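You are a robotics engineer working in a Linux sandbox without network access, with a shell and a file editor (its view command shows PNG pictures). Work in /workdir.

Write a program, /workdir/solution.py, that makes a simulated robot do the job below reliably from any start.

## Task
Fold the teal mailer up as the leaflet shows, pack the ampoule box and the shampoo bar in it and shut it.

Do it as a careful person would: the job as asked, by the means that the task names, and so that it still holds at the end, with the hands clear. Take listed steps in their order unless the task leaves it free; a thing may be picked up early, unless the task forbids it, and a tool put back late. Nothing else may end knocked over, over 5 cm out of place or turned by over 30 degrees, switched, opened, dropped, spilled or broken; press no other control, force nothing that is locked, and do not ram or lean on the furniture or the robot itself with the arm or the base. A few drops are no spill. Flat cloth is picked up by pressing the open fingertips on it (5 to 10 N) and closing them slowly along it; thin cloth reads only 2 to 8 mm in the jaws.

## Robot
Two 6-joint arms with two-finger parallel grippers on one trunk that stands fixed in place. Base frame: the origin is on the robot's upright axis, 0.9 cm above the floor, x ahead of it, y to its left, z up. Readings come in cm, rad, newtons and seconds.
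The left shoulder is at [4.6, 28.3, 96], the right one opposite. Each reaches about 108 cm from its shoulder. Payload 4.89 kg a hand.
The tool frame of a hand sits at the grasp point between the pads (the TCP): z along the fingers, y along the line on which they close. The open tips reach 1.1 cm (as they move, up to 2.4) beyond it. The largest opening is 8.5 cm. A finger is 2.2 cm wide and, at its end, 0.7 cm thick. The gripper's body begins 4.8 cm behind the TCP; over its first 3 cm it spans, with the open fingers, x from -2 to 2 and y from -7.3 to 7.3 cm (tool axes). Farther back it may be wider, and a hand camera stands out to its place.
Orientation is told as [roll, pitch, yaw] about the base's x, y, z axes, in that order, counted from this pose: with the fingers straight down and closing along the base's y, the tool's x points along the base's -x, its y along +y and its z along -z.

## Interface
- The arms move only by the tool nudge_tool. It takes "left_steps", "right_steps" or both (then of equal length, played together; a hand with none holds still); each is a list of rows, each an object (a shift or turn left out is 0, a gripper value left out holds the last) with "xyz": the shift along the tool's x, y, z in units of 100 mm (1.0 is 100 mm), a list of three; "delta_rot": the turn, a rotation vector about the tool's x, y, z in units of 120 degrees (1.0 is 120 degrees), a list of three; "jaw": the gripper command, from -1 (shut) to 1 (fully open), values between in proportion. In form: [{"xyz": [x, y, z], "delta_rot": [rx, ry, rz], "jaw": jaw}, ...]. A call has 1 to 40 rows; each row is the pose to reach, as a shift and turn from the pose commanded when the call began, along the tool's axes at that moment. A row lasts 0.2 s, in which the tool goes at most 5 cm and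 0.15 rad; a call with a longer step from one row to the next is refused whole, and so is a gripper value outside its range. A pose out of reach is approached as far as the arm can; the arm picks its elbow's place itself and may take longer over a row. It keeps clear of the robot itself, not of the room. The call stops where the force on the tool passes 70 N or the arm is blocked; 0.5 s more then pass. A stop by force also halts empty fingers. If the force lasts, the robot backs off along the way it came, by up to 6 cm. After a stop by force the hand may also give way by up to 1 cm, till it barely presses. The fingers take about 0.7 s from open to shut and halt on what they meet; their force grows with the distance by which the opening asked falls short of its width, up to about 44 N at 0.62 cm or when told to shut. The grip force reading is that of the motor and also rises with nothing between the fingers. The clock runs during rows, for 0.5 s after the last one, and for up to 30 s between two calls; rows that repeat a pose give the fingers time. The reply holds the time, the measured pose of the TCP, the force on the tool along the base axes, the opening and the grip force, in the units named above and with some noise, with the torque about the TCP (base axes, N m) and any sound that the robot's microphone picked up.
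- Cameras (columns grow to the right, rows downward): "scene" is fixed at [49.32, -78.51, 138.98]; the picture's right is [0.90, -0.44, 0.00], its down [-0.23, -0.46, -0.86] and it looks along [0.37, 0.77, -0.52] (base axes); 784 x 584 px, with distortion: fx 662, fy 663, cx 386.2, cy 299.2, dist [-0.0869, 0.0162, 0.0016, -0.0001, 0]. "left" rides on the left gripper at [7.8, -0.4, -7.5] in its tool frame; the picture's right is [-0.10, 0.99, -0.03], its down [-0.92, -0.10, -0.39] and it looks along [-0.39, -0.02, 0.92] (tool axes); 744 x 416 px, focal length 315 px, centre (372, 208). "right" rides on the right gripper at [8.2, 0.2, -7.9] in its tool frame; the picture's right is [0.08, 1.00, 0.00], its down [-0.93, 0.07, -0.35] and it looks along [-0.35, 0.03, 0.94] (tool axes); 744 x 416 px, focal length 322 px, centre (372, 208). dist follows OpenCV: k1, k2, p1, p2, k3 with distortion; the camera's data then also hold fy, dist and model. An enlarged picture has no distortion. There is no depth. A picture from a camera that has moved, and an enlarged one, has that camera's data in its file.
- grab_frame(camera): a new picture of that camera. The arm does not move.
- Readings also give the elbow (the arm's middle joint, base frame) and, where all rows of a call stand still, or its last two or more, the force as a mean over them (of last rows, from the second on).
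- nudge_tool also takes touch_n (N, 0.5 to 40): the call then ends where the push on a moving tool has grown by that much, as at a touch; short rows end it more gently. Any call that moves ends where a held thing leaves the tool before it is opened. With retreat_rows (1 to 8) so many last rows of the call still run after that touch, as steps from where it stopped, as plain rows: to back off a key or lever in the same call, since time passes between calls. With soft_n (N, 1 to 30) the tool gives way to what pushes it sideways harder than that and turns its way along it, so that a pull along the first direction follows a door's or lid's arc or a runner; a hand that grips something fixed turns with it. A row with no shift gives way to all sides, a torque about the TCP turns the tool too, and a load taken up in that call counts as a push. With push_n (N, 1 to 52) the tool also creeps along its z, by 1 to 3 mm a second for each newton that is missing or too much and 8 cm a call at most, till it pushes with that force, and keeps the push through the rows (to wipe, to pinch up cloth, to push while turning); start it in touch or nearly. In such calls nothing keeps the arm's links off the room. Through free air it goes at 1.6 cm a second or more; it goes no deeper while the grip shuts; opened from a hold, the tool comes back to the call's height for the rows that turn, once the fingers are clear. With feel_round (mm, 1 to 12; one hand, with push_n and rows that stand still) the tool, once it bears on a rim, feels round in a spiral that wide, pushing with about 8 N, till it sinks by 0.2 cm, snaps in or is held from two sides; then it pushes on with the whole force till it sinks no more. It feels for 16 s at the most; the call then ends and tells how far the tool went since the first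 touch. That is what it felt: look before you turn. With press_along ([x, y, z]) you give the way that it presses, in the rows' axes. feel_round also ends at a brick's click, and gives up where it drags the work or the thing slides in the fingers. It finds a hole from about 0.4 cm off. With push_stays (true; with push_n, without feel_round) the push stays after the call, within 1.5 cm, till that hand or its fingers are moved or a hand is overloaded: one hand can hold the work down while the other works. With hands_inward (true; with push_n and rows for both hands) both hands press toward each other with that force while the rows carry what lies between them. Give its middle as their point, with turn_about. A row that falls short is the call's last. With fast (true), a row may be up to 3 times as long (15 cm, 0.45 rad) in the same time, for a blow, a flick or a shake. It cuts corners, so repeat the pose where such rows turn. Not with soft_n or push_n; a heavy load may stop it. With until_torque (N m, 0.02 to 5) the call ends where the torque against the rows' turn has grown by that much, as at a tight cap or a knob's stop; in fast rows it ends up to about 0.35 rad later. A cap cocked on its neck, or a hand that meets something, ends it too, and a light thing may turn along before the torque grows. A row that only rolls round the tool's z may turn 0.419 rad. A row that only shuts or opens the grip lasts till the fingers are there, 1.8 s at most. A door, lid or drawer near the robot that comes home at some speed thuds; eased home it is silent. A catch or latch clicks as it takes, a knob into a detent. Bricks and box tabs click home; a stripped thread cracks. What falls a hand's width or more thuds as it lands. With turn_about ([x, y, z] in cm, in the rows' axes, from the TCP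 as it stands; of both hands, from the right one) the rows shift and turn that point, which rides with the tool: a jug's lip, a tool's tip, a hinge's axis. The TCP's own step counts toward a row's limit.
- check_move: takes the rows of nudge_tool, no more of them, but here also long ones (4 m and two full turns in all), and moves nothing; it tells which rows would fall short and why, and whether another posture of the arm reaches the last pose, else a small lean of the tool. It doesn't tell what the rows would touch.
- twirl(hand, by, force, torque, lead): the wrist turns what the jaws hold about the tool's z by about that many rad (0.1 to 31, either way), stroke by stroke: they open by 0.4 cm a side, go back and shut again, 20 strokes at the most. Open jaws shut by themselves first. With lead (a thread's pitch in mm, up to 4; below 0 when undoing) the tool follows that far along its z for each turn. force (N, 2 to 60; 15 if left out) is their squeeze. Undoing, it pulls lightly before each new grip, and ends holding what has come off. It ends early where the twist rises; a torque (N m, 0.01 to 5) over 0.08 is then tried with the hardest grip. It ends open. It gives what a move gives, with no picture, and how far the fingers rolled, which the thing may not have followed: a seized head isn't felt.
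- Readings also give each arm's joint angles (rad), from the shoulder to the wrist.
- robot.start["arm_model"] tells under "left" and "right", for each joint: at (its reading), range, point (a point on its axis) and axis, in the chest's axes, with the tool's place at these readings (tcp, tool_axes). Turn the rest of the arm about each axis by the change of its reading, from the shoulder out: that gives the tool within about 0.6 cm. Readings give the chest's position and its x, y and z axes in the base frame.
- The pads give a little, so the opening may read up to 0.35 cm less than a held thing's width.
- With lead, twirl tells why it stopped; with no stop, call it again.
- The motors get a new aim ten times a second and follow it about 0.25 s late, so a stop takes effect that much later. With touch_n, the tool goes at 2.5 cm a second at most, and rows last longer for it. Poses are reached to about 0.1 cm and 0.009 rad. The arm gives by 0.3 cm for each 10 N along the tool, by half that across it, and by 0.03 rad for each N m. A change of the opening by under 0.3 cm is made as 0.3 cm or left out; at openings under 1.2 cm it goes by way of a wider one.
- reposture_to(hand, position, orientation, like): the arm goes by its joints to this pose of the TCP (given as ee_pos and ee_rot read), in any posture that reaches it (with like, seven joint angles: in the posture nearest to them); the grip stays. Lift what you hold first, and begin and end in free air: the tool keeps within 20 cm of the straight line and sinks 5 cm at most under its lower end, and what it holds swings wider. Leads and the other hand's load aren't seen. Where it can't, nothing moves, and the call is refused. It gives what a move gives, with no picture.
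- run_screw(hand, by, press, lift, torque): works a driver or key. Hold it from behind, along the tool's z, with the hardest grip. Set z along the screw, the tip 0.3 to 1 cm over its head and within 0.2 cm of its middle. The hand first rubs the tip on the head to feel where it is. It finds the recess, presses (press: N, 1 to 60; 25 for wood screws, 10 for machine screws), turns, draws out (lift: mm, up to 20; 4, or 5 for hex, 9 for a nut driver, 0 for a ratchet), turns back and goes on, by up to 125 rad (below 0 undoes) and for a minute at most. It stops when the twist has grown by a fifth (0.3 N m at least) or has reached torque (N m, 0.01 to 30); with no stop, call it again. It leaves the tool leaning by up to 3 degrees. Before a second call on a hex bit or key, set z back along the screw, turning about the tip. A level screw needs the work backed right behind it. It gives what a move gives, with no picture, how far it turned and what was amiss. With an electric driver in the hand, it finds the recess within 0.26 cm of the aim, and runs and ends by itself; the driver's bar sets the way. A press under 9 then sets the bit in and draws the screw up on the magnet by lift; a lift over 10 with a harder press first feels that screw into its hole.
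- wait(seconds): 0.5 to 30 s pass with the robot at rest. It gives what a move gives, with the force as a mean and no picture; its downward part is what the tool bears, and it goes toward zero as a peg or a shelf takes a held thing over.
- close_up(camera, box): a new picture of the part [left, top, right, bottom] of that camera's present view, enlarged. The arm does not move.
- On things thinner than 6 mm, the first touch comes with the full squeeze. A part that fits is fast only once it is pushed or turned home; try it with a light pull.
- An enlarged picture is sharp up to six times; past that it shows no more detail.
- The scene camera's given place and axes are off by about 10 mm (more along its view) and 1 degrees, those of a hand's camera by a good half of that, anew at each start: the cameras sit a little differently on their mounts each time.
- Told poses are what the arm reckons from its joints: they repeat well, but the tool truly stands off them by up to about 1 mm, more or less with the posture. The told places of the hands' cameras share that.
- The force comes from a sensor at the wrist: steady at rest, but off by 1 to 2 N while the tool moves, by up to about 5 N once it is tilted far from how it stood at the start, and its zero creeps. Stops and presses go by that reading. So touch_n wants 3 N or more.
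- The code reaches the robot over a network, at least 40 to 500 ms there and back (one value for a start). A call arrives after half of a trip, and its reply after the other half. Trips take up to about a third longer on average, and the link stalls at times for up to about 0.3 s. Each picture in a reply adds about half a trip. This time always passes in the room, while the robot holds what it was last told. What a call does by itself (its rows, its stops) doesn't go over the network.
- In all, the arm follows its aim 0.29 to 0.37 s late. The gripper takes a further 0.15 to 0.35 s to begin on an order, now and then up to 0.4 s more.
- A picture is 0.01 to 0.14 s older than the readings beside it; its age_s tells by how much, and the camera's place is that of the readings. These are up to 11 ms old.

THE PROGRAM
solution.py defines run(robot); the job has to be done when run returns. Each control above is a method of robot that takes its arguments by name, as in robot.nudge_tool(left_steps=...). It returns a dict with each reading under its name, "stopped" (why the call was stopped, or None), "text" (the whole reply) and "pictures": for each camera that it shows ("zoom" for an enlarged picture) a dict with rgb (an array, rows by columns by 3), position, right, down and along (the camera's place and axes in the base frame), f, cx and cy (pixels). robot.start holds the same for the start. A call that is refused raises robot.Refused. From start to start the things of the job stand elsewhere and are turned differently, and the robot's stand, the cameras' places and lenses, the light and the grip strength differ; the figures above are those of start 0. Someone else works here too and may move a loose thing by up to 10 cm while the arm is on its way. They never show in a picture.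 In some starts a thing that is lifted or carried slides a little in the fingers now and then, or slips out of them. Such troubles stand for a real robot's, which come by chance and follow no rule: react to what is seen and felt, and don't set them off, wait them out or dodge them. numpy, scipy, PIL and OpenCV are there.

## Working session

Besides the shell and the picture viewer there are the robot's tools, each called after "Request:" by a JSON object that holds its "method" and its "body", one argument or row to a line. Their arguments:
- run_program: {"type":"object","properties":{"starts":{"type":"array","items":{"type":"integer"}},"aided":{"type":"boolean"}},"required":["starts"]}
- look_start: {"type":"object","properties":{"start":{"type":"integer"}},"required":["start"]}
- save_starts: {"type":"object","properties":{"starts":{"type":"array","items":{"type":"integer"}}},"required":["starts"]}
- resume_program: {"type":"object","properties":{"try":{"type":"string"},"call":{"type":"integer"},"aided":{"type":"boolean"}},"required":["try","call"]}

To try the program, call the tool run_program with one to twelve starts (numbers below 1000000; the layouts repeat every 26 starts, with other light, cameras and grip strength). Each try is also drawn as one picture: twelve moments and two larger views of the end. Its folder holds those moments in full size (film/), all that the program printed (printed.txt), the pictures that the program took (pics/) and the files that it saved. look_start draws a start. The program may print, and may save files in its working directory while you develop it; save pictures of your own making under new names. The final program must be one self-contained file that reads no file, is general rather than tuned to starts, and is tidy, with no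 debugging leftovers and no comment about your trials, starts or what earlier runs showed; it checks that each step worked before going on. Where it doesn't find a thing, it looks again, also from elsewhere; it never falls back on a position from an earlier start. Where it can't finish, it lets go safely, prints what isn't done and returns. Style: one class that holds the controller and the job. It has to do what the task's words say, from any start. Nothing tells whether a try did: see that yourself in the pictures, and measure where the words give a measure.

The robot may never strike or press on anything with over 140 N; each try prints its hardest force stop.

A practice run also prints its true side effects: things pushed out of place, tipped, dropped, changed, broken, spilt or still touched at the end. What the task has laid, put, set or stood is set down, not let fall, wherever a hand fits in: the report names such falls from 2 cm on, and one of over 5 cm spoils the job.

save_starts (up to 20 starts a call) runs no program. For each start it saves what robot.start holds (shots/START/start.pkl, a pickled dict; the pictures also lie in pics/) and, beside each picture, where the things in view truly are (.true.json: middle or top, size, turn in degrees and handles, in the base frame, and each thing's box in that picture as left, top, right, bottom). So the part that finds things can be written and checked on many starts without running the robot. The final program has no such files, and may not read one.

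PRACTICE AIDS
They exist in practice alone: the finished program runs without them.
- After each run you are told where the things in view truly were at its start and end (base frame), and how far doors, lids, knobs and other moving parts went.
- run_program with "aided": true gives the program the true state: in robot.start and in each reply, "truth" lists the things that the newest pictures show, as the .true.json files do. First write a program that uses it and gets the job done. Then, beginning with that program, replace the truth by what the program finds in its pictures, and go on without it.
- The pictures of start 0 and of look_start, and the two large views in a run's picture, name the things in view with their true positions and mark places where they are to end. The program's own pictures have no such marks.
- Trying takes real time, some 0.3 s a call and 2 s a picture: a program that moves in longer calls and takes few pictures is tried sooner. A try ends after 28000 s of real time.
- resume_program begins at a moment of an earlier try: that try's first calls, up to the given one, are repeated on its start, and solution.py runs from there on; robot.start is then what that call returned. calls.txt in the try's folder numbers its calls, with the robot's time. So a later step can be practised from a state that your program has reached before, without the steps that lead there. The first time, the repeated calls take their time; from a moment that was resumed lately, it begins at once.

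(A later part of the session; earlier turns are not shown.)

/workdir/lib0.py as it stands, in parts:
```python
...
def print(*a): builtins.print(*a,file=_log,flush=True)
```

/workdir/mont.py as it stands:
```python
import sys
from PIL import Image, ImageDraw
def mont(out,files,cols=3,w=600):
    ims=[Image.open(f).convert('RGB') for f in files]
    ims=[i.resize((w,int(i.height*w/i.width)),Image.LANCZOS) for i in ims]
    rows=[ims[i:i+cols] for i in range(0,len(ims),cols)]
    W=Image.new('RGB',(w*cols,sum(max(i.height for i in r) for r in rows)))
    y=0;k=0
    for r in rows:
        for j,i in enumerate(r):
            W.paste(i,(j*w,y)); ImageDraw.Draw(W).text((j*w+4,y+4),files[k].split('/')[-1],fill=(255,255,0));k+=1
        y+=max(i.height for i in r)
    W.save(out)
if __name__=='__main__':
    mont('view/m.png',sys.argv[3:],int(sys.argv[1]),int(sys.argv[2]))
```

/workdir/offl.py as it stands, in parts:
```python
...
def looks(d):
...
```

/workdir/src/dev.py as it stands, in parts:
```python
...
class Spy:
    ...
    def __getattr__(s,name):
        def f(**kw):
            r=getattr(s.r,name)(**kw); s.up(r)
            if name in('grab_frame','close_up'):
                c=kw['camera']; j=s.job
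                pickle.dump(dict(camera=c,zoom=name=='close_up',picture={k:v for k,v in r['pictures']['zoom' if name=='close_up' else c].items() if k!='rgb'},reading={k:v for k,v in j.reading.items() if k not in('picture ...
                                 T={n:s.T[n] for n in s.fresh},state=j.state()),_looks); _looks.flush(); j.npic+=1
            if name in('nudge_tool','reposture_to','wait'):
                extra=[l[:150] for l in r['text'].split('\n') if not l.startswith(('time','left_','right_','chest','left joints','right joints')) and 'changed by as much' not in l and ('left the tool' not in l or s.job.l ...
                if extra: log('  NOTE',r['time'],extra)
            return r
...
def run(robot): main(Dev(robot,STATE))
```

```bash
cd /workdir; for s in 26 32 33 36 37 51 30 31; do ./sm 046_start$s 230 | grep -E "##|NOT|TROUBLE|travel|look|pass"; done
```

```text
## runs/046_start26
 NOTE 501.9 ['heard: click, click']
 NOTE 596.7 ['heard: click, click']
677 == TROUBLE fold the lid's right wing: the right hand has no free way to [84. 3. 95.] travel<push_through<fold_wing L[-6,2,36]o4.3 tilt1
## runs/046_start32
 NOTE 496.2 ['heard: click, click']
 NOTE 503.2 ['stops so far: 1, the hardest at 84 N', 'stopped in row 2 (right hand): the force on the tool passed its limit at 84 N (the readings are from after the stop); the commanded pose is now the me']
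 NOTE 507.4 ['stops so far: 1, the hardest at 84 N']
 NOTE 509.2 ['stops so far: 1, the hardest at 84 N']
 NOTE 510.6 ['stops so far: 1, the hardest at 84 N']
 NOTE 511.9 ['stops so far: 1, the hardest at 84 N']
 NOTE 516.9 ['stops so far: 1, the hardest at 84 N']
 NOTE 518.8 ['stops so far: 1, the hardest at 84 N']
 NOTE 521.5 ['stops so far: 1, the hardest at 84 N']
 NOTE 524.1 ['stops so far: 1, the hardest at 84 N']
 NOTE 531.4 ['stops so far: 1, the hardest at 84 N']
 NOTE 533.7 ['stops so far: 1, the hardest at 84 N']
 NOTE 536.5 ['stops so far: 1, the hardest at 84 N']
 NOTE 540.2 ['stops so far: 1, the hardest at 84 N']
 NOTE 541.4 ['stops so far: 1, the hardest at 84 N']
 NOTE 543.9 ['stops so far: 1, the hardest at 84 N']
 NOTE 544.9 ['stops so far: 1, the hardest at 84 N']
 NOTE 548.5 ['stops so far: 1, the hardest at 84 N']
 NOTE 549.6 ['stops so far: 1, the hardest at 84 N']
 NOTE 551.2 ['stops so far: 1, the hardest at 84 N']
 NOTE 556.2 ['stops so far: 1, the hardest at 84 N']
 NOTE 564.1 ['stops so far: 1, the hardest at 84 N']
 NOTE 566.7 ['stops so far: 1, the hardest at 84 N']
567 look -.07 .48 .78 R[-6,-1,34]o0.0 | e(-.32,-.03,.02,-.5) Lt=-2(15) Li=12(10)
567 == NOT YET fold and lock the left side wall R[-6,-1,34]o0.0
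 NOTE 570.2 ['stops so far: 1, the hardest at 84 N']
 NOTE 571.4 ['stops so far: 1, the hardest at 84 N']
 NOTE 573.9 ['stops so far: 1, the hardest at 84 N']
 NOTE 575.0 ['stops so far: 1, the hardest at 84 N']
 NOTE 579.1 ['stops so far: 1, the hardest at 84 N']
 NOTE 580.3 ['stops so far: 1, the hardest at 84 N']
 NOTE 581.9 ['stops so far: 1, the hardest at 84 N']
 NOTE 586.9 ['stops so far: 1, the hardest at 84 N']
 NOTE 595.1 ['stops so far: 1, the hardest at 84 N']
 NOTE 597.7 ['stops so far: 1, the hardest at 84 N']
 NOTE 604.3 ['stops so far: 1, the hardest at 84 N']
 NOTE 606.3 ['stops so far: 1, the hardest at 84 N']
 NOTE 608.3 ['stops so far: 1, the hardest at 84 N']
 NOTE 610.1 ['stops so far: 1, the hardest at 84 N']
 NOTE 612.0 ['stops so far: 1, the hardest at 84 N']
 NOTE 613.4 ['stops so far: 1, the hardest at 84 N']
 NOTE 614.8 ['stops so far: 1, the hardest at 84 N']
 NOTE 616.5 ['stops so far: 1, the hardest at 84 N']
 NOTE 617.7 ['stops so far: 1, the hardest at 84 N']
 NOTE 619.1 ['stops so far: 1, the hardest at 84 N']
 NOTE 620.5 ['stops so far: 1, the hardest at 84 N']
 NOTE 623.9 ['stops so far: 1, the hardest at 84 N']
 NOTE 625.6 ['stops so far: 1, the hardest at 84 N']
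 NOTE 628.4 ['stops so far: 1, the hardest at 84 N']
 NOTE 631.0 ['stops so far: 1, the hardest at 84 N']
 NOTE 633.0 ['stops so far: 1, the hardest at 84 N']
 NOTE 635.2 ['stops so far: 1, the hardest at 84 N']
 NOTE 637.2 ['stops so far: 1, the hardest at 84 N']
 NOTE 641.1 ['stops so far: 1, the hardest at 84 N']
 NOTE 645.1 ['heard: click, click', 'stops so far: 1, the hardest at 84 N']
 NOTE 649.3 ['stops so far: 1, the hardest at 84 N']
 NOTE 651.1 ['stops so far: 1, the hardest at 84 N']
 NOTE 652.4 ['stops so far: 1, the hardest at 84 N']
 NOTE 653.8 ['stops so far: 1, the hardest at 84 N']
 NOTE 658.8 ['stops so far: 1, the hardest at 84 N']
 NOTE 660.8 ['stops so far: 1, the hardest at 84 N']
 NOTE 663.1 ['stops so far: 1, the hardest at 84 N']
 NOTE 666.9 ['stops so far: 1, the hardest at 84 N']
 NOTE 669.1 ['stops so far: 1, the hardest at 84 N']
 NOTE 671.9 ['stops so far: 1, the hardest at 84 N']
 NOTE 677.8 ['stops so far: 1, the hardest at 84 N']
 NOTE 684.0 ['stops so far: 1, the hardest at 84 N']
 NOTE 689.6 ['stops so far: 1, the hardest at 84 N']
 NOTE 693.0 ['stops so far: 1, the hardest at 84 N']
 NOTE 694.0 ['stops so far: 1, the hardest at 84 N']
 NOTE 699.1 ['stops so far: 1, the hardest at 84 N']
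 NOTE 701.0 ['stops so far: 1, the hardest at 84 N']
 NOTE 702.6 ['stops so far: 1, the hardest at 84 N']
 NOTE 703.8 ['stops so far: 1, the hardest at 84 N']
 NOTE 705.5 ['stops so far: 1, the hardest at 84 N']
 NOTE 710.2 ['stops so far: 1, the hardest at 84 N']
 NOTE 712.6 ['stops so far: 1, the hardest at 84 N']
 NOTE 715.4 ['stops so far: 1, the hardest at 84 N']
 NOTE 722.3 ['stops so far: 1, the hardest at 84 N']
 NOTE 728.2 ['stops so far: 1, the hardest at 84 N']
 NOTE 733.9 ['stops so far: 1, the hardest at 84 N']
 NOTE 737.3 ['stops so far: 1, the hardest at 84 N']
 NOTE 738.3 ['stops so far: 1, the hardest at 84 N']
 NOTE 743.8 ['stops so far: 1, the hardest at 84 N']
 NOTE 745.7 ['stops so far: 1, the hardest at 84 N']
 NOTE 747.2 ['stops so far: 1, the hardest at 84 N']
 NOTE 748.2 ['stops so far: 1, the hardest at 84 N']
 NOTE 750.0 ['stops so far: 1, the hardest at 84 N']
 NOTE 754.6 ['stops so far: 1, the hardest at 84 N']
 NOTE 756.7 ['stops so far: 1, the hardest at 84 N']
 NOTE 759.5 ['stops so far: 1, the hardest at 84 N']
 NOTE 764.8 ['stops so far: 1, the hardest at 84 N']
 NOTE 767.6 ['stops so far: 1, the hardest at 84 N']
 NOTE 769.1 ['stops so far: 1, the hardest at 84 N']
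 NOTE 773.3 ['stops so far: 1, the hardest at 84 N']
 NOTE 779.0 ['stops so far: 1, the hardest at 84 N']
 NOTE 781.5 ['stops so far: 1, the hardest at 84 N']
 NOTE 782.9 ['stops so far: 1, the hardest at 84 N']
 NOTE 784.3 ['stops so far: 1, the hardest at 84 N']
 NOTE 787.0 ['stops so far: 1, the hardest at 84 N']
 NOTE 789.7 ['stops so far: 1, the hardest at 84 N']
 NOTE 792.2 ['stops so far: 1, the hardest at 84 N']
 NOTE 793.4 ['stops so far: 1, the hardest at 84 N']
 NOTE 798.8 ['stops so far: 1, the hardest at 84 N']
 NOTE 801.5 ['stops so far: 1, the hardest at 84 N']
 NOTE 805.7 ['stops so far: 1, the hardest at 84 N']
 NOTE 809.9 ['stops so far: 1, the hardest at 84 N']
 NOTE 811.3 ['stops so far: 1, the hardest at 84 N']
 NOTE 812.9 ['stops so far: 1, the hardest at 84 N']
 NOTE 814.5 ['stops so far: 1, the hardest at 84 N']
 NOTE 817.1 ['stops so far: 1, the hardest at 84 N']
 NOTE 819.9 ['stops so far: 1, the hardest at 84 N']
 NOTE 826.0 ['stops so far: 1, the hardest at 84 N']
826 look .65 .39 .00 flap=72(70)
826 look .65 .39 .00 flap=72(65)
 NOTE 830.5 ['stops so far: 1, the hardest at 84 N']
 NOTE 834.6 ['stops so far: 1, the hardest at 84 N']
 NOTE 836.6 ['stops so far: 1, the hardest at 84 N']
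 NOTE 838.8 ['stops so far: 1, the hardest at 84 N']
 NOTE 840.0 ['stops so far: 1, the hardest at 84 N']
 NOTE 842.0 ['stops so far: 1, the hardest at 84 N']
 NOTE 846.8 ['stops so far: 1, the hardest at 84 N']
 NOTE 849.4 ['stops so far: 1, the hardest at 84 N']
 NOTE 851.0 ['stops so far: 1, the hardest at 84 N']
 NOTE 856.1 ['stops so far: 1, the hardest at 84 N']
 NOTE 858.7 ['stops so far: 1, the hardest at 84 N']
 NOTE 864.0 ['stops so far: 1, the hardest at 84 N']
 NOTE 868.4 ['stops so far: 1, the hardest at 84 N']
 NOTE 869.8 ['stops so far: 1, the hardest at 84 N']
 NOTE 871.5 ['stops so far: 1, the hardest at 84 N']
 NOTE 873.8 ['stops so far: 1, the hardest at 84 N']
 NOTE 876.2 ['stops so far: 1, the hardest at 84 N']
 NOTE 878.1 ['stops so far: 1, the hardest at 84 N']
 NOTE 884.5 ['stops so far: 1, the hardest at 84 N']
884 look .67 .40 .00 
884 look .66 .40 .00 flap=72(65)
 NOTE 888.6 ['stops so far: 1, the hardest at 84 N']
 NOTE 892.1 ['stops so far: 1, the hardest at 84 N']
 NOTE 894.1 ['stops so far: 1, the hardest at 84 N']
 NOTE 896.3 ['stops so far: 1, the hardest at 84 N']
 NOTE 897.3 ['stops so far: 1, the hardest at 84 N']
897 look .67 .43 .00 
897 look .66 .43 .00 lid=-31(-28) flap=72(63)
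 NOTE 900.1 ['stops so far: 1, the hardest at 84 N']
 NOTE 903.8 ['stops so far: 1, the hardest at 84 N']
 NOTE 906.4 ['stops so far: 1, the hardest at 84 N']
 NOTE 908.0 ['stops so far: 1, the hardest at 84 N']
 NOTE 912.3 ['stops so far: 1, the hardest at 84 N']
 NOTE 914.5 ['stops so far: 1, the hardest at 84 N']
 NOTE 917.3 ['stops so far: 1, the hardest at 84 N']
 NOTE 923.5 ['stops so far: 1, the hardest at 84 N']
 NOTE 925.3 ['stops so far: 1, the hardest at 84 N']
 NOTE 927.3 ['stops so far: 1, the hardest at 84 N']
 NOTE 929.2 ['stops so far: 1, the hardest at 84 N']
 NOTE 931.2 ['stops so far: 1, the hardest at 84 N']
 NOTE 932.8 ['stops so far: 1, the hardest at 84 N']
 NOTE 934.0 ['stops so far: 1, the hardest at 84 N']
 NOTE 935.8 ['stops so far: 1, the hardest at 84 N']
 NOTE 937.0 ['stops so far: 1, the hardest at 84 N']
 NOTE 938.2 ['stops so far: 1, the hardest at 84 N']
 NOTE 939.4 ['stops so far: 1, the hardest at 84 N']
 NOTE 940.6 ['stops so far: 1, the hardest at 84 N']
 NOTE 942.4 ['stops so far: 1, the hardest at 84 N']
 NOTE 944.2 ['stops so far: 1, the hardest at 84 N']
 NOTE 945.6 ['stops so far: 1, the hardest at 84 N']
 NOTE 947.1 ['stops so far: 1, the hardest at 84 N']
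 NOTE 948.3 ['stops so far: 1, the hardest at 84 N']
 NOTE 949.4 ['stops so far: 1, the hardest at 84 N']
 NOTE 951.2 ['stops so far: 1, the hardest at 84 N']
 NOTE 952.4 ['stops so far: 1, the hardest at 84 N']
 NOTE 953.6 ['stops so far: 1, the hardest at 84 N']
 NOTE 954.8 ['stops so far: 1, the hardest at 84 N']
 NOTE 956.2 ['stops so far: 1, the hardest at 84 N']
 NOTE 962.0 ['stops so far: 1, the hardest at 84 N']
 NOTE 964.8 ['stops so far: 1, the hardest at 84 N']
 NOTE 967.5 ['stops so far: 1, the hardest at 84 N']
 NOTE 968.8 ['stops so far: 1, the hardest at 84 N']
 NOTE 970.0 ['stops so far: 1, the hardest at 84 N']
 NOTE 971.8 ['stops so far: 1, the hardest at 84 N']
 NOTE 976.4 ['stops so far: 1, the hardest at 84 N']
976 look .69 .41 .00 lid=91(90)
976 look .68 .41 .00 
 NOTE 979.1 ['stops so far: 1, the hardest at 84 N']
## runs/046_start33
 NOTE 574.0 ['heard: click, click']
 NOTE 575.2 ['stops so far: 1, the hardest at 89 N', 'stopped in row 3 (right hand): the force on the tool passed its limit at 89 N (the readings are from after the stop); the commanded pose is now the me']
 NOTE 579.5 ['stops so far: 1, the hardest at 89 N']
 NOTE 581.3 ['stops so far: 1, the hardest at 89 N']
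 NOTE 582.9 ['stops so far: 1, the hardest at 89 N']
 NOTE 585.1 ['stops so far: 1, the hardest at 89 N']
 NOTE 589.8 ['stops so far: 1, the hardest at 89 N']
 NOTE 592.0 ['stops so far: 1, the hardest at 89 N']
 NOTE 594.6 ['stops so far: 1, the hardest at 89 N']
 NOTE 597.7 ['stops so far: 1, the hardest at 89 N']
 NOTE 600.7 ['stops so far: 1, the hardest at 89 N']
 NOTE 602.3 ['stops so far: 1, the hardest at 89 N']
 NOTE 603.9 ['stops so far: 1, the hardest at 89 N']
 NOTE 606.7 ['stops so far: 1, the hardest at 89 N']
 NOTE 608.2 ['stops so far: 1, the hardest at 89 N']
 NOTE 609.6 ['stops so far: 1, the hardest at 89 N']
 NOTE 612.2 ['stops so far: 1, the hardest at 89 N']
 NOTE 619.2 ['stops so far: 1, the hardest at 89 N']
 NOTE 621.7 ['stops so far: 1, the hardest at 89 N']
 NOTE 624.6 ['stops so far: 1, the hardest at 89 N']
 NOTE 630.2 ['stops so far: 1, the hardest at 89 N']
 NOTE 631.4 ['stops so far: 1, the hardest at 89 N']
 NOTE 634.3 ['stops so far: 1, the hardest at 89 N']
 NOTE 635.3 ['stops so far: 1, the hardest at 89 N']
 NOTE 638.9 ['stops so far: 1, the hardest at 89 N']
 NOTE 640.2 ['stops so far: 1, the hardest at 89 N']
 NOTE 641.8 ['stops so far: 1, the hardest at 89 N']
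 NOTE 646.8 ['stops so far: 1, the hardest at 89 N']
 NOTE 654.9 ['stops so far: 1, the hardest at 89 N']
 NOTE 657.5 ['stops so far: 1, the hardest at 89 N']
 NOTE 664.4 ['stops so far: 1, the hardest at 89 N']
 NOTE 666.4 ['stops so far: 1, the hardest at 89 N']
 NOTE 668.5 ['stops so far: 1, the hardest at 89 N']
 NOTE 670.3 ['stops so far: 1, the hardest at 89 N']
 NOTE 672.1 ['stops so far: 1, the hardest at 89 N']
 NOTE 673.6 ['stops so far: 1, the hardest at 89 N']
 NOTE 675.0 ['stops so far: 1, the hardest at 89 N']
 NOTE 676.3 ['stops so far: 1, the hardest at 89 N']
 NOTE 677.5 ['stops so far: 1, the hardest at 89 N']
 NOTE 678.9 ['stops so far: 1, the hardest at 89 N']
 NOTE 680.4 ['stops so far: 1, the hardest at 89 N']
 NOTE 683.8 ['stops so far: 1, the hardest at 89 N']
 NOTE 685.6 ['stops so far: 1, the hardest at 89 N']
 NOTE 687.7 ['stops so far: 1, the hardest at 89 N']
 NOTE 689.7 ['stops so far: 1, the hardest at 89 N']
 NOTE 691.7 ['stops so far: 1, the hardest at 89 N']
 NOTE 694.0 ['stops so far: 1, the hardest at 89 N']
 NOTE 696.0 ['heard: click, click', 'stops so far: 1, the hardest at 89 N']
 NOTE 700.1 ['stops so far: 1, the hardest at 89 N']
 NOTE 704.1 ['stops so far: 1, the hardest at 89 N']
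 NOTE 708.3 ['stops so far: 1, the hardest at 89 N']
 NOTE 710.2 ['stops so far: 1, the hardest at 89 N']
 NOTE 711.7 ['stops so far: 1, the hardest at 89 N']
 NOTE 713.1 ['stops so far: 1, the hardest at 89 N']
 NOTE 718.2 ['stops so far: 1, the hardest at 89 N']
 NOTE 720.4 ['stops so far: 1, the hardest at 89 N']
 NOTE 722.8 ['stops so far: 1, the hardest at 89 N']
 NOTE 725.0 ['stops so far: 1, the hardest at 89 N']
 NOTE 728.5 ['stops so far: 1, the hardest at 89 N']
 NOTE 731.5 ['stops so far: 1, the hardest at 89 N']
 NOTE 733.1 ['stops so far: 1, the hardest at 89 N']
 NOTE 736.0 ['stops so far: 1, the hardest at 89 N']
 NOTE 737.6 ['stops so far: 1, the hardest at 89 N']
 NOTE 739.1 ['stops so far: 1, the hardest at 89 N']
 NOTE 741.6 ['stops so far: 1, the hardest at 89 N']
 NOTE 747.3 ['stops so far: 1, the hardest at 89 N']
 NOTE 750.4 ['stops so far: 1, the hardest at 89 N']
 NOTE 753.2 ['stops so far: 1, the hardest at 89 N']
 NOTE 760.7 ['stops so far: 1, the hardest at 89 N']
 NOTE 767.0 ['stops so far: 1, the hardest at 89 N']
 NOTE 772.7 ['stops so far: 1, the hardest at 89 N']
 NOTE 776.1 ['stops so far: 1, the hardest at 89 N']
 NOTE 777.2 ['stops so far: 1, the hardest at 89 N']
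 NOTE 782.4 ['stops so far: 1, the hardest at 89 N']
 NOTE 785.2 ['stops so far: 1, the hardest at 89 N']
 NOTE 786.7 ['stops so far: 1, the hardest at 89 N']
 NOTE 788.0 ['stops so far: 1, the hardest at 89 N']
 NOTE 789.8 ['stops so far: 1, the hardest at 89 N']
 NOTE 794.7 ['stops so far: 1, the hardest at 89 N']
 NOTE 797.7 ['stops so far: 1, the hardest at 89 N']
 NOTE 799.4 ['stops so far: 1, the hardest at 89 N']
 NOTE 802.2 ['stops so far: 1, the hardest at 89 N']
 NOTE 803.8 ['stops so far: 1, the hardest at 89 N']
 NOTE 805.3 ['stops so far: 1, the hardest at 89 N']
 NOTE 807.3 ['stops so far: 1, the hardest at 89 N']
 NOTE 809.7 ['stops so far: 1, the hardest at 89 N']
 NOTE 812.5 ['stops so far: 1, the hardest at 89 N']
 NOTE 815.5 ['stops so far: 1, the hardest at 89 N']
 NOTE 818.7 ['stops so far: 1, the hardest at 89 N']
 NOTE 821.5 ['stops so far: 1, the hardest at 89 N']
 NOTE 827.9 ['stops so far: 1, the hardest at 89 N']
< truncated lines 282-384 >
...far: 1, the hardest at 89 N']
 NOTE 1148.1 ['stops so far: 1, the hardest at 89 N']
 NOTE 1154.0 ['stops so far: 1, the hardest at 89 N']
 NOTE 1158.5 ['stops so far: 1, the hardest at 89 N']
 NOTE 1160.2 ['stops so far: 1, the hardest at 89 N']
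 NOTE 1161.9 ['stops so far: 1, the hardest at 89 N']
 NOTE 1163.3 ['stops so far: 1, the hardest at 89 N']
 NOTE 1166.0 ['stops so far: 1, the hardest at 89 N']
 NOTE 1167.8 ['stops so far: 1, the hardest at 89 N']
 NOTE 1172.2 ['stops so far: 1, the hardest at 89 N']
 NOTE 1175.7 ['stops so far: 1, the hardest at 89 N']
 NOTE 1180.2 ['stops so far: 1, the hardest at 89 N']
 NOTE 1182.2 ['stops so far: 1, the hardest at 89 N']
 NOTE 1184.4 ['stops so far: 1, the hardest at 89 N']
 NOTE 1185.5 ['stops so far: 1, the hardest at 89 N']
 NOTE 1191.0 ['stops so far: 1, the hardest at 89 N']
 NOTE 1192.1 ['stops so far: 1, the hardest at 89 N']
 NOTE 1197.6 ['stops so far: 1, the hardest at 89 N']
 NOTE 1200.3 ['stops so far: 1, the hardest at 89 N']
 NOTE 1202.1 ['stops so far: 1, the hardest at 89 N']
 NOTE 1205.5 ['stops so far: 1, the hardest at 89 N']
 NOTE 1209.2 ['stops so far: 1, the hardest at 89 N']
 NOTE 1212.3 ['stops so far: 1, the hardest at 89 N']
 NOTE 1215.1 ['stops so far: 1, the hardest at 89 N']
 NOTE 1220.3 ['stops so far: 1, the hardest at 89 N']
 NOTE 1222.2 ['stops so far: 1, the hardest at 89 N']
 NOTE 1224.2 ['stops so far: 1, the hardest at 89 N']
 NOTE 1226.3 ['stops so far: 1, the hardest at 89 N']
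 NOTE 1228.5 ['stops so far: 1, the hardest at 89 N']
 NOTE 1230.2 ['stops so far: 1, the hardest at 89 N']
 NOTE 1232.0 ['stops so far: 1, the hardest at 89 N']
 NOTE 1233.3 ['stops so far: 1, the hardest at 89 N']
 NOTE 1235.2 ['stops so far: 1, the hardest at 89 N']
 NOTE 1236.4 ['stops so far: 1, the hardest at 89 N']
 NOTE 1237.7 ['stops so far: 1, the hardest at 89 N']
 NOTE 1239.0 ['stops so far: 1, the hardest at 89 N']
 NOTE 1240.8 ['stops so far: 1, the hardest at 89 N']
 NOTE 1242.7 ['stops so far: 1, the hardest at 89 N']
 NOTE 1244.2 ['stops so far: 1, the hardest at 89 N']
 NOTE 1245.6 ['stops so far: 1, the hardest at 89 N']
 NOTE 1247.5 ['stops so far: 1, the hardest at 89 N']
 NOTE 1248.7 ['stops so far: 1, the hardest at 89 N']
 NOTE 1250.0 ['stops so far: 1, the hardest at 89 N']
 NOTE 1251.5 ['stops so far: 1, the hardest at 89 N']
 NOTE 1253.3 ['stops so far: 1, the hardest at 89 N']
 NOTE 1254.6 ['stops so far: 1, the hardest at 89 N']
 NOTE 1256.0 ['stops so far: 1, the hardest at 89 N']
 NOTE 1261.9 ['stops so far: 1, the hardest at 89 N']
 NOTE 1264.7 ['stops so far: 1, the hardest at 89 N']
 NOTE 1268.4 ['stops so far: 1, the hardest at 89 N']
 NOTE 1269.8 ['stops so far: 1, the hardest at 89 N']
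 NOTE 1271.1 ['stops so far: 1, the hardest at 89 N']
 NOTE 1272.9 ['stops so far: 1, the hardest at 89 N']
 NOTE 1277.6 ['stops so far: 1, the hardest at 89 N']
1278 look .67 .32 .00 lid=91(90)
1278 look .69 .44 .00 lid=91(96)
 NOTE 1280.5 ['stops so far: 1, the hardest at 89 N']
## runs/046_start36
 NOTE 589.3 ['heard: click, click']
 NOTE 716.9 ['heard: click, click']
868 == NOT YET fold the lid's right wing L[-4,2,35]o4.2
1213 look .66 .40 .00 lid=91(91)
1213 look .62 .33 .00 lid=91(95)
## runs/046_start37
 NOTE 484.5 ['heard: click, click']
 NOTE 589.5 ['heard: click, click']
848 == NOT YET pack the shampoo bar 
872 == NOT YET pack the shampoo bar 
 NOTE 905.0 ['stopped in row 1 (right hand): the held thing left the tool; the commanded pose is now the measured one']
905 == TROUBLE pack the shampoo bar: the right hand was stopped on its way move<travel<approach<lay_in<pack 
931 == NOT YET pack the shampoo bar 
955 == NOT YET pack the shampoo bar 
## runs/046_start51
 NOTE 561.4 ['heard: click, click']
 NOTE 684.7 ['heard: click, click']
 NOTE 689.8 ['stops so far: 1, the hardest at 85 N', 'stopped in row 4 (left hand): the force on the tool passed its limit at 85 N (the readings are from after the stop); the commanded pose is now the mea']
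 NOTE 693.8 ['stops so far: 1, the hardest at 85 N']
 NOTE 695.5 ['stops so far: 1, the hardest at 85 N']
 NOTE 697.7 ['stops so far: 1, the hardest at 85 N']
 NOTE 699.0 ['stops so far: 1, the hardest at 85 N']
 NOTE 703.9 ['stops so far: 1, the hardest at 85 N']
 NOTE 705.5 ['stops so far: 1, the hardest at 85 N']
 NOTE 708.4 ['stops so far: 1, the hardest at 85 N']
 NOTE 710.7 ['stops so far: 1, the hardest at 85 N']
 NOTE 713.4 ['stops so far: 1, the hardest at 85 N']
 NOTE 715.8 ['stops so far: 1, the hardest at 85 N']
 NOTE 717.3 ['stops so far: 1, the hardest at 85 N']
 NOTE 720.0 ['stops so far: 1, the hardest at 85 N']
 NOTE 721.3 ['stops so far: 1, the hardest at 85 N']
 NOTE 722.6 ['stops so far: 1, the hardest at 85 N']
 NOTE 725.3 ['stops so far: 1, the hardest at 85 N']
 NOTE 729.6 ['stops so far: 1, the hardest at 85 N']
 NOTE 731.4 ['stops so far: 1, the hardest at 85 N']
 NOTE 734.2 ['stops so far: 1, the hardest at 85 N']
 NOTE 740.5 ['stops so far: 1, the hardest at 85 N']
 NOTE 746.5 ['stops so far: 1, the hardest at 85 N']
 NOTE 752.0 ['stops so far: 1, the hardest at 85 N']
 NOTE 755.4 ['stops so far: 1, the hardest at 85 N']
 NOTE 756.3 ['stops so far: 1, the hardest at 85 N']
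 NOTE 761.3 ['stops so far: 1, the hardest at 85 N']
 NOTE 762.9 ['stops so far: 1, the hardest at 85 N']
 NOTE 764.9 ['stops so far: 1, the hardest at 85 N']
 NOTE 766.0 ['stops so far: 1, the hardest at 85 N']
 NOTE 767.8 ['stops so far: 1, the hardest at 85 N']
 NOTE 772.7 ['stops so far: 1, the hardest at 85 N']
 NOTE 775.1 ['stops so far: 1, the hardest at 85 N']
 NOTE 776.6 ['stops so far: 1, the hardest at 85 N']
 NOTE 779.4 ['stops so far: 1, the hardest at 85 N']
 NOTE 780.9 ['stops so far: 1, the hardest at 85 N']
 NOTE 782.2 ['stops so far: 1, the hardest at 85 N']
 NOTE 784.9 ['stops so far: 1, the hardest at 85 N']
 NOTE 786.8 ['stops so far: 1, the hardest at 85 N']
 NOTE 788.8 ['stops so far: 1, the hardest at 85 N']
 NOTE 790.6 ['stops so far: 1, the hardest at 85 N']
 NOTE 793.3 ['stops so far: 1, the hardest at 85 N']
793 look .61 .33 .01 L[-4,0,34]o4.2 | e(.01,-.00,-.32,-.0) tilt1 flap=-0(3)
793 look .62 .33 .01 L[-4,0,34]o4.2 | e(.01,-.02,-.32,-.1) tilt1 lid=-1(-3) flap=-0(6)
 NOTE 800.3 ['stops so far: 1, the hardest at 85 N']
 NOTE 806.2 ['stops so far: 1, the hardest at 85 N']
 NOTE 811.8 ['stops so far: 1, the hardest at 85 N']
 NOTE 815.1 ['stops so far: 1, the hardest at 85 N']
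 NOTE 816.2 ['stops so far: 1, the hardest at 85 N']
 NOTE 821.3 ['stops so far: 1, the hardest at 85 N']
 NOTE 823.4 ['stops so far: 1, the hardest at 85 N']
 NOTE 824.9 ['stops so far: 1, the hardest at 85 N']
 NOTE 826.1 ['stops so far: 1, the hardest at 85 N']
 NOTE 827.8 ['stops so far: 1, the hardest at 85 N']
 NOTE 832.4 ['stops so far: 1, the hardest at 85 N']
 NOTE 834.1 ['stops so far: 1, the hardest at 85 N']
 NOTE 836.9 ['stops so far: 1, the hardest at 85 N']
 NOTE 839.3 ['stops so far: 1, the hardest at 85 N']
 NOTE 842.0 ['stops so far: 1, the hardest at 85 N']
 NOTE 844.2 ['stops so far: 1, the hardest at 85 N']
 NOTE 845.7 ['stops so far: 1, the hardest at 85 N']
 NOTE 849.9 ['stops so far: 1, the hardest at 85 N']
 NOTE 855.4 ['stops so far: 1, the hardest at 85 N']
 NOTE 857.8 ['stops so far: 1, the hardest at 85 N']
 NOTE 859.1 ['stops so far: 1, the hardest at 85 N']
 NOTE 861.3 ['stops so far: 1, the hardest at 85 N']
 NOTE 864.2 ['stops so far: 1, the hardest at 85 N']
 NOTE 865.7 ['stops so far: 1, the hardest at 85 N']
 NOTE 867.8 ['stops so far: 1, the hardest at 85 N']
 NOTE 868.9 ['stops so far: 1, the hardest at 85 N']
 NOTE 873.6 ['stops so far: 1, the hardest at 85 N']
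 NOTE 876.0 ['stops so far: 1, the hardest at 85 N']
 NOTE 881.0 ['stops so far: 1, the hardest at 85 N']
 NOTE 884.6 ['stops so far: 1, the hardest at 85 N']
 NOTE 893.9 ['stops so far: 1, the hardest at 85 N']
 NOTE 897.4 ['stops so far: 1, the hardest at 85 N']
 NOTE 901.5 ['stops so far: 1, the hardest at 85 N']
 NOTE 902.8 ['stops so far: 1, the hardest at 85 N']
 NOTE 904.4 ['stops so far: 1, the hardest at 85 N']
 NOTE 906.0 ['stops so far: 1, the hardest at 85 N']
 NOTE 908.5 ['stops so far: 1, the hardest at 85 N']
 NOTE 911.2 ['stops so far: 1, the hardest at 85 N']
 NOTE 919.9 ['stops so far: 1, the hardest at 85 N']
 NOTE 921.2 ['stops so far: 1, the hardest at 85 N']
 NOTE 924.2 ['stops so far: 1, the hardest at 85 N']
 NOTE 928.4 ['stops so far: 1, the hardest at 85 N']
 NOTE 930.3 ['stops so far: 1, the hardest at 85 N']
 NOTE 932.4 ['stops so far: 1, the hardest at 85 N']
 NOTE 933.5 ['stops so far: 1, the hardest at 85 N']
 NOTE 937.6 ['stops so far: 1, the hardest at 85 N']
 NOTE 943.9 ['stops so far: 1, the hardest at 85 N']
 NOTE 946.2 ['stops so far: 1, the hardest at 85 N']
 NOTE 947.5 ['stops so far: 1, the hardest at 85 N']
 NOTE 953.7 ['stops so far: 1, the hardest at 85 N']
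 NOTE 956.4 ['stops so far: 1, the hardest at 85 N']
 NOTE 958.6 ['stops so far: 1, the hardest at 85 N']
 NOTE 969.5 ['stops so far: 1, the hardest at 85 N']
 NOTE 972.0 ['stops so far: 1, the hardest at 85 N']
 NOTE 981.3 ['stops so far: 1, the hardest at 85 N']
 NOTE 986.8 ['stops so far: 1, the hardest at 85 N']
 NOTE 991.1 ['stops so far: 1, the hardest at 85 N']
 NOTE 992.6 ['stops so far: 1, the hardest at 85 N']
 NOTE 994.2 ['stops so far: 1, the hardest at 85 N']
 NOTE 995.8 ['stops so far: 1, the hardest at 85 N']
 NOTE 998.1 ['stops so far: 1, the hardest at 85 N']
 NOTE 1001.6 ['stops so far: 1, the hardest at 85 N']
 NOTE 1010.3 ['stops so far: 1, the hardest at 85 N']
 NOTE 1013.6 ['stops so far: 1, the hardest at 85 N']
 NOTE 1016.3 ['stops so far: 1, the hardest at 85 N']
 NOTE 1019.9 ['stops so far: 1, the hardest at 85 N']
 NOTE 1021.8 ['stops so far: 1, the hardest at 85 N']
 NOTE 1023.9 ['stops so far: 1, the hardest at 85 N']
 NOTE 1025.0 ['stops so far: 1, the hardest at 85 N']
 NOTE 1029.2 ['stops so far: 1, the hardest at 85 N']
 NOTE 1035.4 ['stops so far: 1, the hardest at 85 N']
 NOTE 1037.7 ['stops so far: 1, the hardest at 85 N']
 NOTE 1039.0 ['stops so far: 1, the hardest at 85 N']
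 NOTE 1042.5 ['stops so far: 1, the hardest at 85 N']
 NOTE 1046.4 ['stops so far: 1, the hardest at 85 N']
 NOTE 1048.2 ['stops so far: 1, the hardest at 85 N']
 NOTE 1050.9 ['stops so far: 1, the hardest at 85 N']
 NOTE 1053.9 ['stops so far: 1, the hardest at 85 N']
 NOTE 1057.8 ['stops so far: 1, the hardest at 85 N']
 NOTE 1059.5 ['stops so far: 1, the hardest at 85 N']
 NOTE 1061.4 ['stops so far: 1, the hardest at 85 N']
 NOTE 1063.3 ['stops so far: 1, the hardest at 85 N']
 NOTE 1065.3 ['stops so far: 1, the hardest at 85 N']
 NOTE 1067.0 ['stops so far: 1, the hardest at 85 N']
 NOTE 1068.1 ['stops so far: 1, the hardest at 85 N']
 NOTE 1069.2 ['stops so far: 1, the hardest at 85 N']
 NOTE 1070.4 ['stops so far: 1, the hardest at 85 N']
 NOTE 1071.5 ['stops so far: 1, the hardest at 85 N']
 NOTE 1072.6 ['stops so far: 1, the hardest at 85 N']
 NOTE 1073.8 ['stops so far: 1, the hardest at 85 N']
 NOTE 1074.9 ['stops so far: 1, the hardest at 85 N']
 NOTE 1076.7 ['stops so far: 1, the hardest at 85 N']
 NOTE 1078.0 ['stops so far: 1, the hardest at 85 N']
 NOTE 1079.3 ['stops so far: 1, the hardest at 85 N']
 NOTE 1081.1 ['stops so far: 1, the hardest at 85 N']
 NOTE 1082.2 ['stops so far: 1, the hardest at 85 N']
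 NOTE 1083.3 ['stops so far: 1, the hardest at 85 N']
 NOTE 1084.7 ['stops so far: 1, the hardest at 85 N']
 NOTE 1086.5 ['stops so far: 1, the hardest at 85 N']
 NOTE 1087.8 ['stops so far: 1, the hardest at 85 N']
 NOTE 1089.1 ['stops so far: 1, the hardest at 85 N']
 NOTE 1095.0 ['stops so far: 1, the hardest at 85 N']
 NOTE 1097.7 ['stops so far: 1, the hardest at 85 N']
 NOTE 1100.3 ['stops so far: 1, the hardest at 85 N']
 NOTE 1101.7 ['stops so far: 1, the hardest at 85 N']
 NOTE 1102.8 ['stops so far: 1, the hardest at 85 N']
 NOTE 1104.5 ['stops so far: 1, the hardest at 85 N']
 NOTE 1109.1 ['stops so far: 1, the hardest at 85 N']
1109 look .35 .28 .21 lid=53(91) flap=58(90)
1109 == NOT YET shut the lid lid=53(55)
 NOTE 1112.5 ['stops so far: 1, the hardest at 85 N']
1112 look .67 .28 .00 lid=53(57)
1112 look .68 .28 .00 
 NOTE 1114.9 ['stops so far: 1, the hardest at 85 N']
 NOTE 1118.5 ['stops so far: 1, the hardest at 85 N']
 NOTE 1122.2 ['stops so far: 1, the hardest at 85 N']
 NOTE 1123.9 ['stops so far: 1, the hardest at 85 N']
 NOTE 1125.7 ['stops so far: 1, the hardest at 85 N']
 NOTE 1126.8 ['stops so far: 1, the hardest at 85 N']
 NOTE 1128.0 ['stops so far: 1, the hardest at 85 N']
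 NOTE 1129.1 ['stops so far: 1, the hardest at 85 N']
 NOTE 1130.2 ['stops so far: 1, the hardest at 85 N']
 NOTE 1131.3 ['stops so far: 1, the hardest at 85 N']
 NOTE 1132.5 ['stops so far: 1, the hardest at 85 N']
 NOTE 1133.6 ['stops so far: 1, the hardest at 85 N']
 NOTE 1134.7 ['stops so far: 1, the hardest at 85 N']
 NOTE 1135.8 ['stops so far: 1, the hardest at 85 N']
 NOTE 1137.6 ['stops so far: 1, the hardest at 85 N']
 NOTE 1139.4 ['stops so far: 1, the hardest at 85 N']
 NOTE 1140.8 ['stops so far: 1, the hardest at 85 N']
 NOTE 1142.1 ['stops so far: 1, the hardest at 85 N']
 NOTE 1143.2 ['stops so far: 1, the hardest at 85 N']
 NOTE 1145.0 ['stops so far: 1, the hardest at 85 N']
 NOTE 1146.8 ['stops so far: 1, the hardest at 85 N']
 NOTE 1148.1 ['stops so far: 1, the hardest at 85 N']
 NOTE 1149.9 ['stops so far: 1, the hardest at 85 N']
 NOTE 1151.0 ['stops so far: 1, the hardest at 85 N']
 NOTE 1152.3 ['stops so far: 1, the hardest at 85 N']
 NOTE 1158.2 ['stops so far: 1, the hardest at 85 N']
 NOTE 1161.1 ['stops so far: 1, the hardest at 85 N']
 NOTE 1163.8 ['stops so far: 1, the hardest at 85 N']
 NOTE 1165.0 ['stops so far: 1, the hardest at 85 N']
 NOTE 1166.1 ['stops so far: 1, the hardest at 85 N']
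 NOTE 1167.8 ['stops so far: 1, the hardest at 85 N']
 NOTE 1172.4 ['stops so far: 1, the hardest at 85 N']
 NOTE 1174.8 ['stops so far: 1, the hardest at 85 N']
## runs/046_start30
555 look .06 .57 .66 L[-7,0,34]o0.0 front=86(87) Ro=0(85) Rt=-0(15) Ri=32(10)
555 == NOT YET fold and lock the right side wall L[-7,0,34]o0.0
 NOTE 624.6 ['heard: click, click']
640 look .67 .22 .00 L[-6,-1,36]o0.0 front=88(92) back=87(89) lid=-0(-3) Lfe=91(94) Lbe=92(96)
 NOTE 741.0 ['heard: click, click']
## runs/046_start31
326 look .67 .44 .13 R[-5,0,35]o6.7 Lbe=92(90) Rfe=-12(-11)
326 == NOT YET turn in the left back ear R[-5,0,35]o6.7
458 look .63 .66 .18 L[-3,-7,36]o6.7 | e(-.04,-.58,.07,-.5) Rfe=-12(-10) Rbe=92(91)
458 look .62 .62 .20 L[-3,-7,36]o6.7 | e(-.04,-.64,.07,-.5) Rfe=-12(-9)
523 look .58 .25 .19 L[-2,-5,35]o6.7 | e(-.10,-.59,.07,-.5) back=85(85) Rw=2
523 look .61 .44 .19 L[-2,-5,35]o6.7 | e(-.10,-.60,.07,-.6) Lfe=92(84) Rbe=92(96)
 NOTE 632.7 ['heard: click, click']
 NOTE 774.4 ['heard: click, click']
973 look .64 .52 .02 R[-4,-2,35]o4.1 flap=-0(-2)
1083 look .64 .50 .00 lid=-31(-24) Rw=92(92)
1083 look .64 .50 .00 
1167 look .69 .48 .00 
1167 look .68 .48 .00 lid=-31(-30)
```

```bash
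cd /workdir && sed -i "s/('time','left_','right_','chest',/('time','stops so far','left_','right_','chest',/" src/dev.py && for f in runs/046*/log.txt; do sed -i -E "/\['stops so far[^']*'\]/d; s/'stops so far[^']*',? ?//" $f; done
(for s in 32 33 51; do ./sm 046_start$s 150 | grep -B4 -A2 "passed its limit"; echo; done; ./sm 046_start33 200 | sed -n '/== flap/,$p' ) | head -c 7000
```

```text
483 rolled L[-6,2,35]o0.0 Rbe=89(91) Ro=90 Rt=92 Ri=57
 NOTE 496.2 ['heard: click, click']
498 pinched .97 L[-5,-1,34]o0.0 R[-2,2,4]o1.0 back=87(85) Rfe=90(92) Rt=82 Ri=99
502 seated 1 [ 1.91 -8.37 2.67] L[-4,1,34]o0.0 R[-8,-4,47]o1.0
 NOTE 503.2 ['stopped in row 2 (right hand): the force on the tool passed its limit at 84 N (the readings are from after the stop); the commanded pose
503 seated 1 [ 1.75 -8.22 1.77] L[-1,0,4]o0.0 R[-2,2,7]o1.3 Rt=93 Ri=86
507 seated 1 [ 1.67 -8.08 1.62] L[2,0,3]o0.0 R[-7,0,45]o2.0

550 rolled L[-5,0,34]o0.0 Rbe=90(89) Ro=89 Rt=91 Ri=60
570 pinched .97 L[-5,-6,35]o0.0 Rt=72 Ri=108
 NOTE 574.0 ['heard: click, click']
574 seated 1 [ 1.91 -9. 2.27] L[-2,-5,34]o0.0 R[-12,-8,48]o1.0 back=87(84) Ro=90 Rt=84 Ri=96
 NOTE 575.2 ['stopped in row 3 (right hand): the force on the tool passed its limit at 89 N (the readings are from after the stop); the commanded pose
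575 seated 1 [ 1.81 -8.84 1.24] L[-3,0,7]o0.0 R[-3,0,5]o1.3 Rt=93 Ri=86
580 seated 1 [ 1.74 -8.67 1.03] L[0,0,4]o0.0 R[-4,-4,45]o2.0

669 rolled R[-4,-4,34]o0.0 Lo=89 Lt=91 Li=58
 NOTE 684.7 ['heard: click, click']
685 pinched .97 L[-3,1,3]o1.0 R[-2,-3,34]o0.0 Lt=81 Li=100
689 seated 1 [2.06 9.62 2.45] L[-10,0,48]o1.0 R[1,0,33]o0.0 Lo=90 Lt=87 Li=94
 NOTE 689.8 ['stopped in row 4 (left hand): the force on the tool passed its limit at 85 N (the readings are from after the stop); the commanded pose 
690 seated 1 [1.91 9.58 .63] L[-3,1,7]o1.1 R[0,-1,3]o0.0 Lt=88 Li=91
694 seated 1 [1.92 9.61 .55] L[-4,-1,45]o2.0 Lt=91 Li=89

900 == flap R[-2,-4,34]o4.2
903 sight scene [112. -47. 79.] .46 R[-2,-4,34]o4.2
903 sight scene [102. -13. 79.] .32 R[-2,-4,34]o4.2
903 sight scene [97. 3. 79.] 1.00 R[-2,-4,34]o4.2
915 measured sh1.00 [11.02 4.07 1.99] true[11.0, 4.2, 2.0] off[ .31 -.25 .25] yaw-.2 tilt0(1) inbox[ 23.8 -17.3 1.6] 
915 grip -18 [-1, 1, 0, 30] 
915 pass on -22 4 -40 
930 before sh0.86 [11.02 4.07 1.99] true[11.0, 4.2, 2.0] off[ .35 -.13 .25] yaw-.3 tilt0(1) inbox[ 23.8 -17.3 1.6] 
940 gripped 4.16 14 
952 down sh0.00 [11.02 4.07 1.99] true[11.0, 4.2, 2.0] off[ .3 -.05 .2 ] yaw-.4 tilt0(0) inbox[ 1.5 -18.3 .8] 
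956 == NOT YET pack the ampoule box 
956 sight scene [112. -47. 79.] .44 
956 sight scene [102. -13. 79.] .31 
956 sight scene [76. 7. 79.] 1.00 
964 measured sh0.98 [10.94 4.14 2. ] true[11.0, 4.2, 2.0] off[-.17 .05 .17] yaw-.5 tilt0(0) inbox[ 1.5 -18.3 .8] 
964 grip -35 [-1, -1, 0, 10] 
964 grip -19 [1, -1, 0, 10] 
964 carry -5 -10 20 
990 look .63 .20 .00 Lw=94(94)
990 look .63 .20 .00 
999 before sh0.33 [10.94 4.14 2. ] true[11.0, 4.2, 2.0] off[-.71 -3.78 .15] yaw-.2 tilt0(0) inbox[ -.2 -11.6 .8] lid=-30(-28)
999 == NOT YET pack the ampoule box 
999 sight scene [112. -47. 79.] .44 
999 sight scene [102. -13. 79.] .21 
999 sight scene [77. 4. 79.] .66 
1008 measured sh0.92 [10.92 4.15 1.99] true[11.0, 4.2, 2.0] off[-.15 -.06 .19] yaw-.2 tilt0(1) inbox[ -.2 -11.6 .8] 
1008 grip 16 [-1, -1, 0, 10] 
1008 grip 32 [1, -1, 0, 10] 
1012 before sh0.98 [10.92 4.15 1.99] true[11.0, 4.2, 2.0] off[-.15 . .19] yaw-.4 tilt0(1) inbox[ -.2 -11.6 .8] 
1017 == TROUBLE pack the ampoule box: the fingers met something on their way down pick_up<pack | e(.46,.17,.06,-2.1)
1025 look .64 .21 .00 
1025 look .64 .21 .00 
1025 sight scene [112. -47. 79.] .46 
1025 sight scene [102. -13. 79.] .32 
1025 sight right [74. 3. 79.] .83 
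1037 measured sh0.86 [10.94 4.16 1.97] true[11.0, 4.2, 2.0] off[-.22 -.07 .34] yaw0.1 tilt0(1) inbox[ -.3 -11.6 .8] 
1037 grip 32 [1, 1, 0, 10] 
1037 grip 33 [-1, -1, 0, 10] 
1037 carry 4 6 0 
1044 look .68 .36 .00 
1044 look .69 .36 .00 
1073 before sh0.71 [10.94 4.16 1.97] true[11.0, 4.2, 2.0] off[.28 .04 .34] yaw0.2 tilt0(1) inbox[ -5. -17.3 .8] 
1083 gripped 4.20 13 L[0,-2,9]o4.2
1100 down sh0.00 [10.94 4.16 1.97] true[11.0, 4.2, 2.0] off[ .26 .01 -.07] yaw-.6 tilt9(10) inbox[.1 .1 1.9] 
1119 measured sh0.80 [10.77 4. 1.94] true[11.0, 4.2, 2.0] off[ . .14 -.23] yaw-.3 tilt0(1) inbox[. .3 1.1] 
1119 == ampoule 
1121 sight left [84. 5. 79.] 1.00 
1132 measured sh0.99 [8.4 4.5 2.19] true[8.5, 4.6, 2.2] off[-.13 .12 .09] yaw0.4 tilt0(0) inbox[ 3.5 -20.7 1.7] 
1132 grip -48 [-1, -1, 0, 0] 
1132 grip -32 [1, 1, 0, 0] 
1154 before sh1.00 [8.4 4.5 2.19] true[8.5, 4.6, 2.2] off[.15 .13 .09] yaw0.3 tilt0(0) inbox[ 3.5 -20.7 1.7] 
1163 gripped 4.56 14 
1180 down sh0.00 [8.4 4.5 2.19] true[8.5, 4.6, 2.2] off[ .13 -.01 .05] yaw0.7 tilt0(0) inbox[.2 .2 3.2] 
1200 measured sh0.84 [8.4 4.41 2.15] true[8.5, 4.6, 2.2] off[ .02 .11 -.05] yaw0.1 tilt0(2) inbox[.2 .1 3.2] 
1200 == shampoo 
1262 pressed L[4,2,14]o6.7 R[-2,-4,35]o4.2 lid=91 flap=88
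1278 look .67 .32 .00 lid=91(90)
1278 look .69 .44 .00 lid=91(96)
1278 == shut lid=91(91)
```

```bash
cd /workdir && (./sm 046_start37 190 | sed -n '/== ampoule/,$p'; ./sm 046_start26 170 | grep -B4 -A6 TROUBLE; ./sm 046_start36 170 | grep -B3 -A3 "NOT YET") | head -c 7000
```

```text
830 == ampoule 
831 sight scene [ 77. -39. 80.] 1.00 
840 measured sh1.00 [7.97 4.3 2.18] true[8.0, 4.3, 2.3] off[ .01 -.1 -.01] yaw-.4 tilt0(2) inbox[ 5.2 -46.3 1.8] 
840 grip -48 [-1, 1, 0, 0] 
840 grip 13 [1, -1, 0, 45] 
848 before sh0.41 [7.97 4.3 2.18] true[8.0, 4.3, 2.3] off[ .15 .03 -.01] yaw-.6 tilt0(2) inbox[ 5.2 -46.3 1.8] 
848 == NOT YET pack the shampoo bar 
848 sight scene [ 78. -41. 80.] .51 
848 sight right [ 81. -40. 80.] .39 
857 sight scene [ 77. -39. 80.] 1.00 
863 measured sh1.00 [7.97 4.3 2.18] true[8.0, 4.3, 2.3] off[-. -.11 .03] yaw-.4 tilt0(2) inbox[ 5.2 -46.3 1.8] 
863 grip -51 [-1, 1, 0, 0] 
863 grip 16 [1, -1, 0, 45] 
872 before sh0.41 [7.97 4.3 2.18] true[8.0, 4.3, 2.3] off[.17 .02 .03] yaw-.5 tilt0(2) inbox[ 5.2 -46.3 1.8] 
872 == NOT YET pack the shampoo bar 
872 sight scene [ 78. -41. 80.] .47 
872 sight right [ 81. -40. 80.] .39 
881 sight scene [ 77. -39. 80.] 1.00 
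887 measured sh1.00 [7.97 4.3 2.18] true[8.0, 4.3, 2.3] off[ .01 -.09 .02] yaw-.4 tilt0(2) inbox[ 5.2 -46.3 1.8] 
887 grip -54 [-1, -1, 0, 0] 
887 grip 7 [1, -1, 0, 45] 
892 before sh1.00 [7.97 4.3 2.18] true[8.0, 4.3, 2.3] off[-.08 -.07 .01] yaw-.4 tilt0(2) inbox[ 5.2 -46.3 1.8] 
901 gripped 4.28 16 
 NOTE 905.0 ['stopped in row 1 (right hand): the held thing left the tool; the commanded pose is now the measured one']
905 == TROUBLE pack the shampoo bar: the right hand was stopped on its way move<travel<approach<lay_in<pack 
911 sight scene [ 77. -39. 80.] 1.00 
923 measured sh1.00 [7.98 4.3 2.18] true[8.0, 4.3, 2.3] off[-.04 -.07 .02] yaw-.2 tilt0(1) inbox[ 5.3 -46.1 1.8] 
923 grip -57 [-1, 1, 0, 0] 
923 grip 22 [1, -1, 0, 45] 
931 before sh0.41 [7.98 4.3 2.18] true[8.0, 4.3, 2.3] off[.09 .09 .02] yaw0.1 tilt0(1) inbox[ 5.3 -46.1 1.8] 
931 == NOT YET pack the shampoo bar 
931 sight scene [ 78. -40. 80.] .54 
931 sight right [ 81. -40. 80.] .39 
940 sight scene [ 77. -39. 80.] 1.00 
946 measured sh1.00 [7.98 4.3 2.17] true[8.0, 4.3, 2.3] off[.05 .07 .03] yaw-.3 tilt0(2) inbox[ 5.3 -46.1 1.8] 
946 grip -60 [-1, -1, 0, 0] 
946 grip 25 [1, 1, 0, 45] 
955 before sh0.41 [7.98 4.3 2.17] true[8.0, 4.3, 2.3] off[-.11 -.09 .02] yaw0.1 tilt0(2) inbox[ 5.3 -46.1 1.8] 
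955 == NOT YET pack the shampoo bar 
611 seated 1 [2.01 9.53 1.09] L[-3,-3,44]o2.0 R[-1,2,34]o0.0 |~ e(.01,.04,.14,-.5)
620 == lside R[-5,0,36]o0.0 | e(.02,.07,.14,-.2)
651 pushed R[-3,0,34]o4.2 lid=-4(0) Lbe=90(90) Lw=162 Rw=-2
661 == lwing R[-3,0,34]o4.2
677 == TROUBLE fold the lid's right wing: the right hand has no free way to [84. 3. 95.] travel<push_through<fold_wing L[-6,2,36]o4.3 tilt1
682 carry 0 0 -10 | e(.02,.04,.14,.2)
726 pushed L[-1,5,33]o4.2 | e(-.12,.09,-.36,-.2) tilt3 lid=-3(1) Rw=160
736 == wings L[-1,3,34]o4.2 tilt1
770 bent L[-1,-3,3]o0.3 R[-3,1,33]o4.2 | e(.04,.00,.14,-.1) back=86 lid=-56 flap=124
778 == flap R[-3,0,34]o4.2
780 sight scene [ 94. -43. 79.] .28 R[-3,0,34]o4.2
803 == lwing R[-4,-2,34]o4.2
805 carry 2 0 -20 R[-4,-2,34]o4.2
858 pushed L[-4,2,34]o4.2 lid=-4 Rw=162
868 == NOT YET fold the lid's right wing L[-4,2,35]o4.2
885 pushed L[-4,2,34]o4.2 lid=-4 Rw=163
895 == wings L[-3,1,34]o4.2
933 bent L[-2,-3,24]o0.5 R[-5,-1,33]o4.2 back=85 lid=-51(3) flap=116(-3)
```

```bash
cd /workdir && cat > pk.py <<'E'
"""pk.py dir t0 t1 [camera]: montage of pictures taken between two times"""
from offl import *
import sys,subprocess
L=looks('runs/'+sys.argv[1]); a,b=map(float,sys.argv[2:4])
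ps=[l['path'] for l in L if a<=l['reading']['time']<=b and (len(sys.argv)<5 or l['camera'] in sys.argv[4:])]
print(len(ps)); subprocess.run(['python3','mont.py',str(min(len(ps),2 if len(ps)<5 else 3)),'560' if len(ps)<5 else '420']+ps)
E
python3 pk.py 046_start37 847 849 right scene
```

```text
5
```

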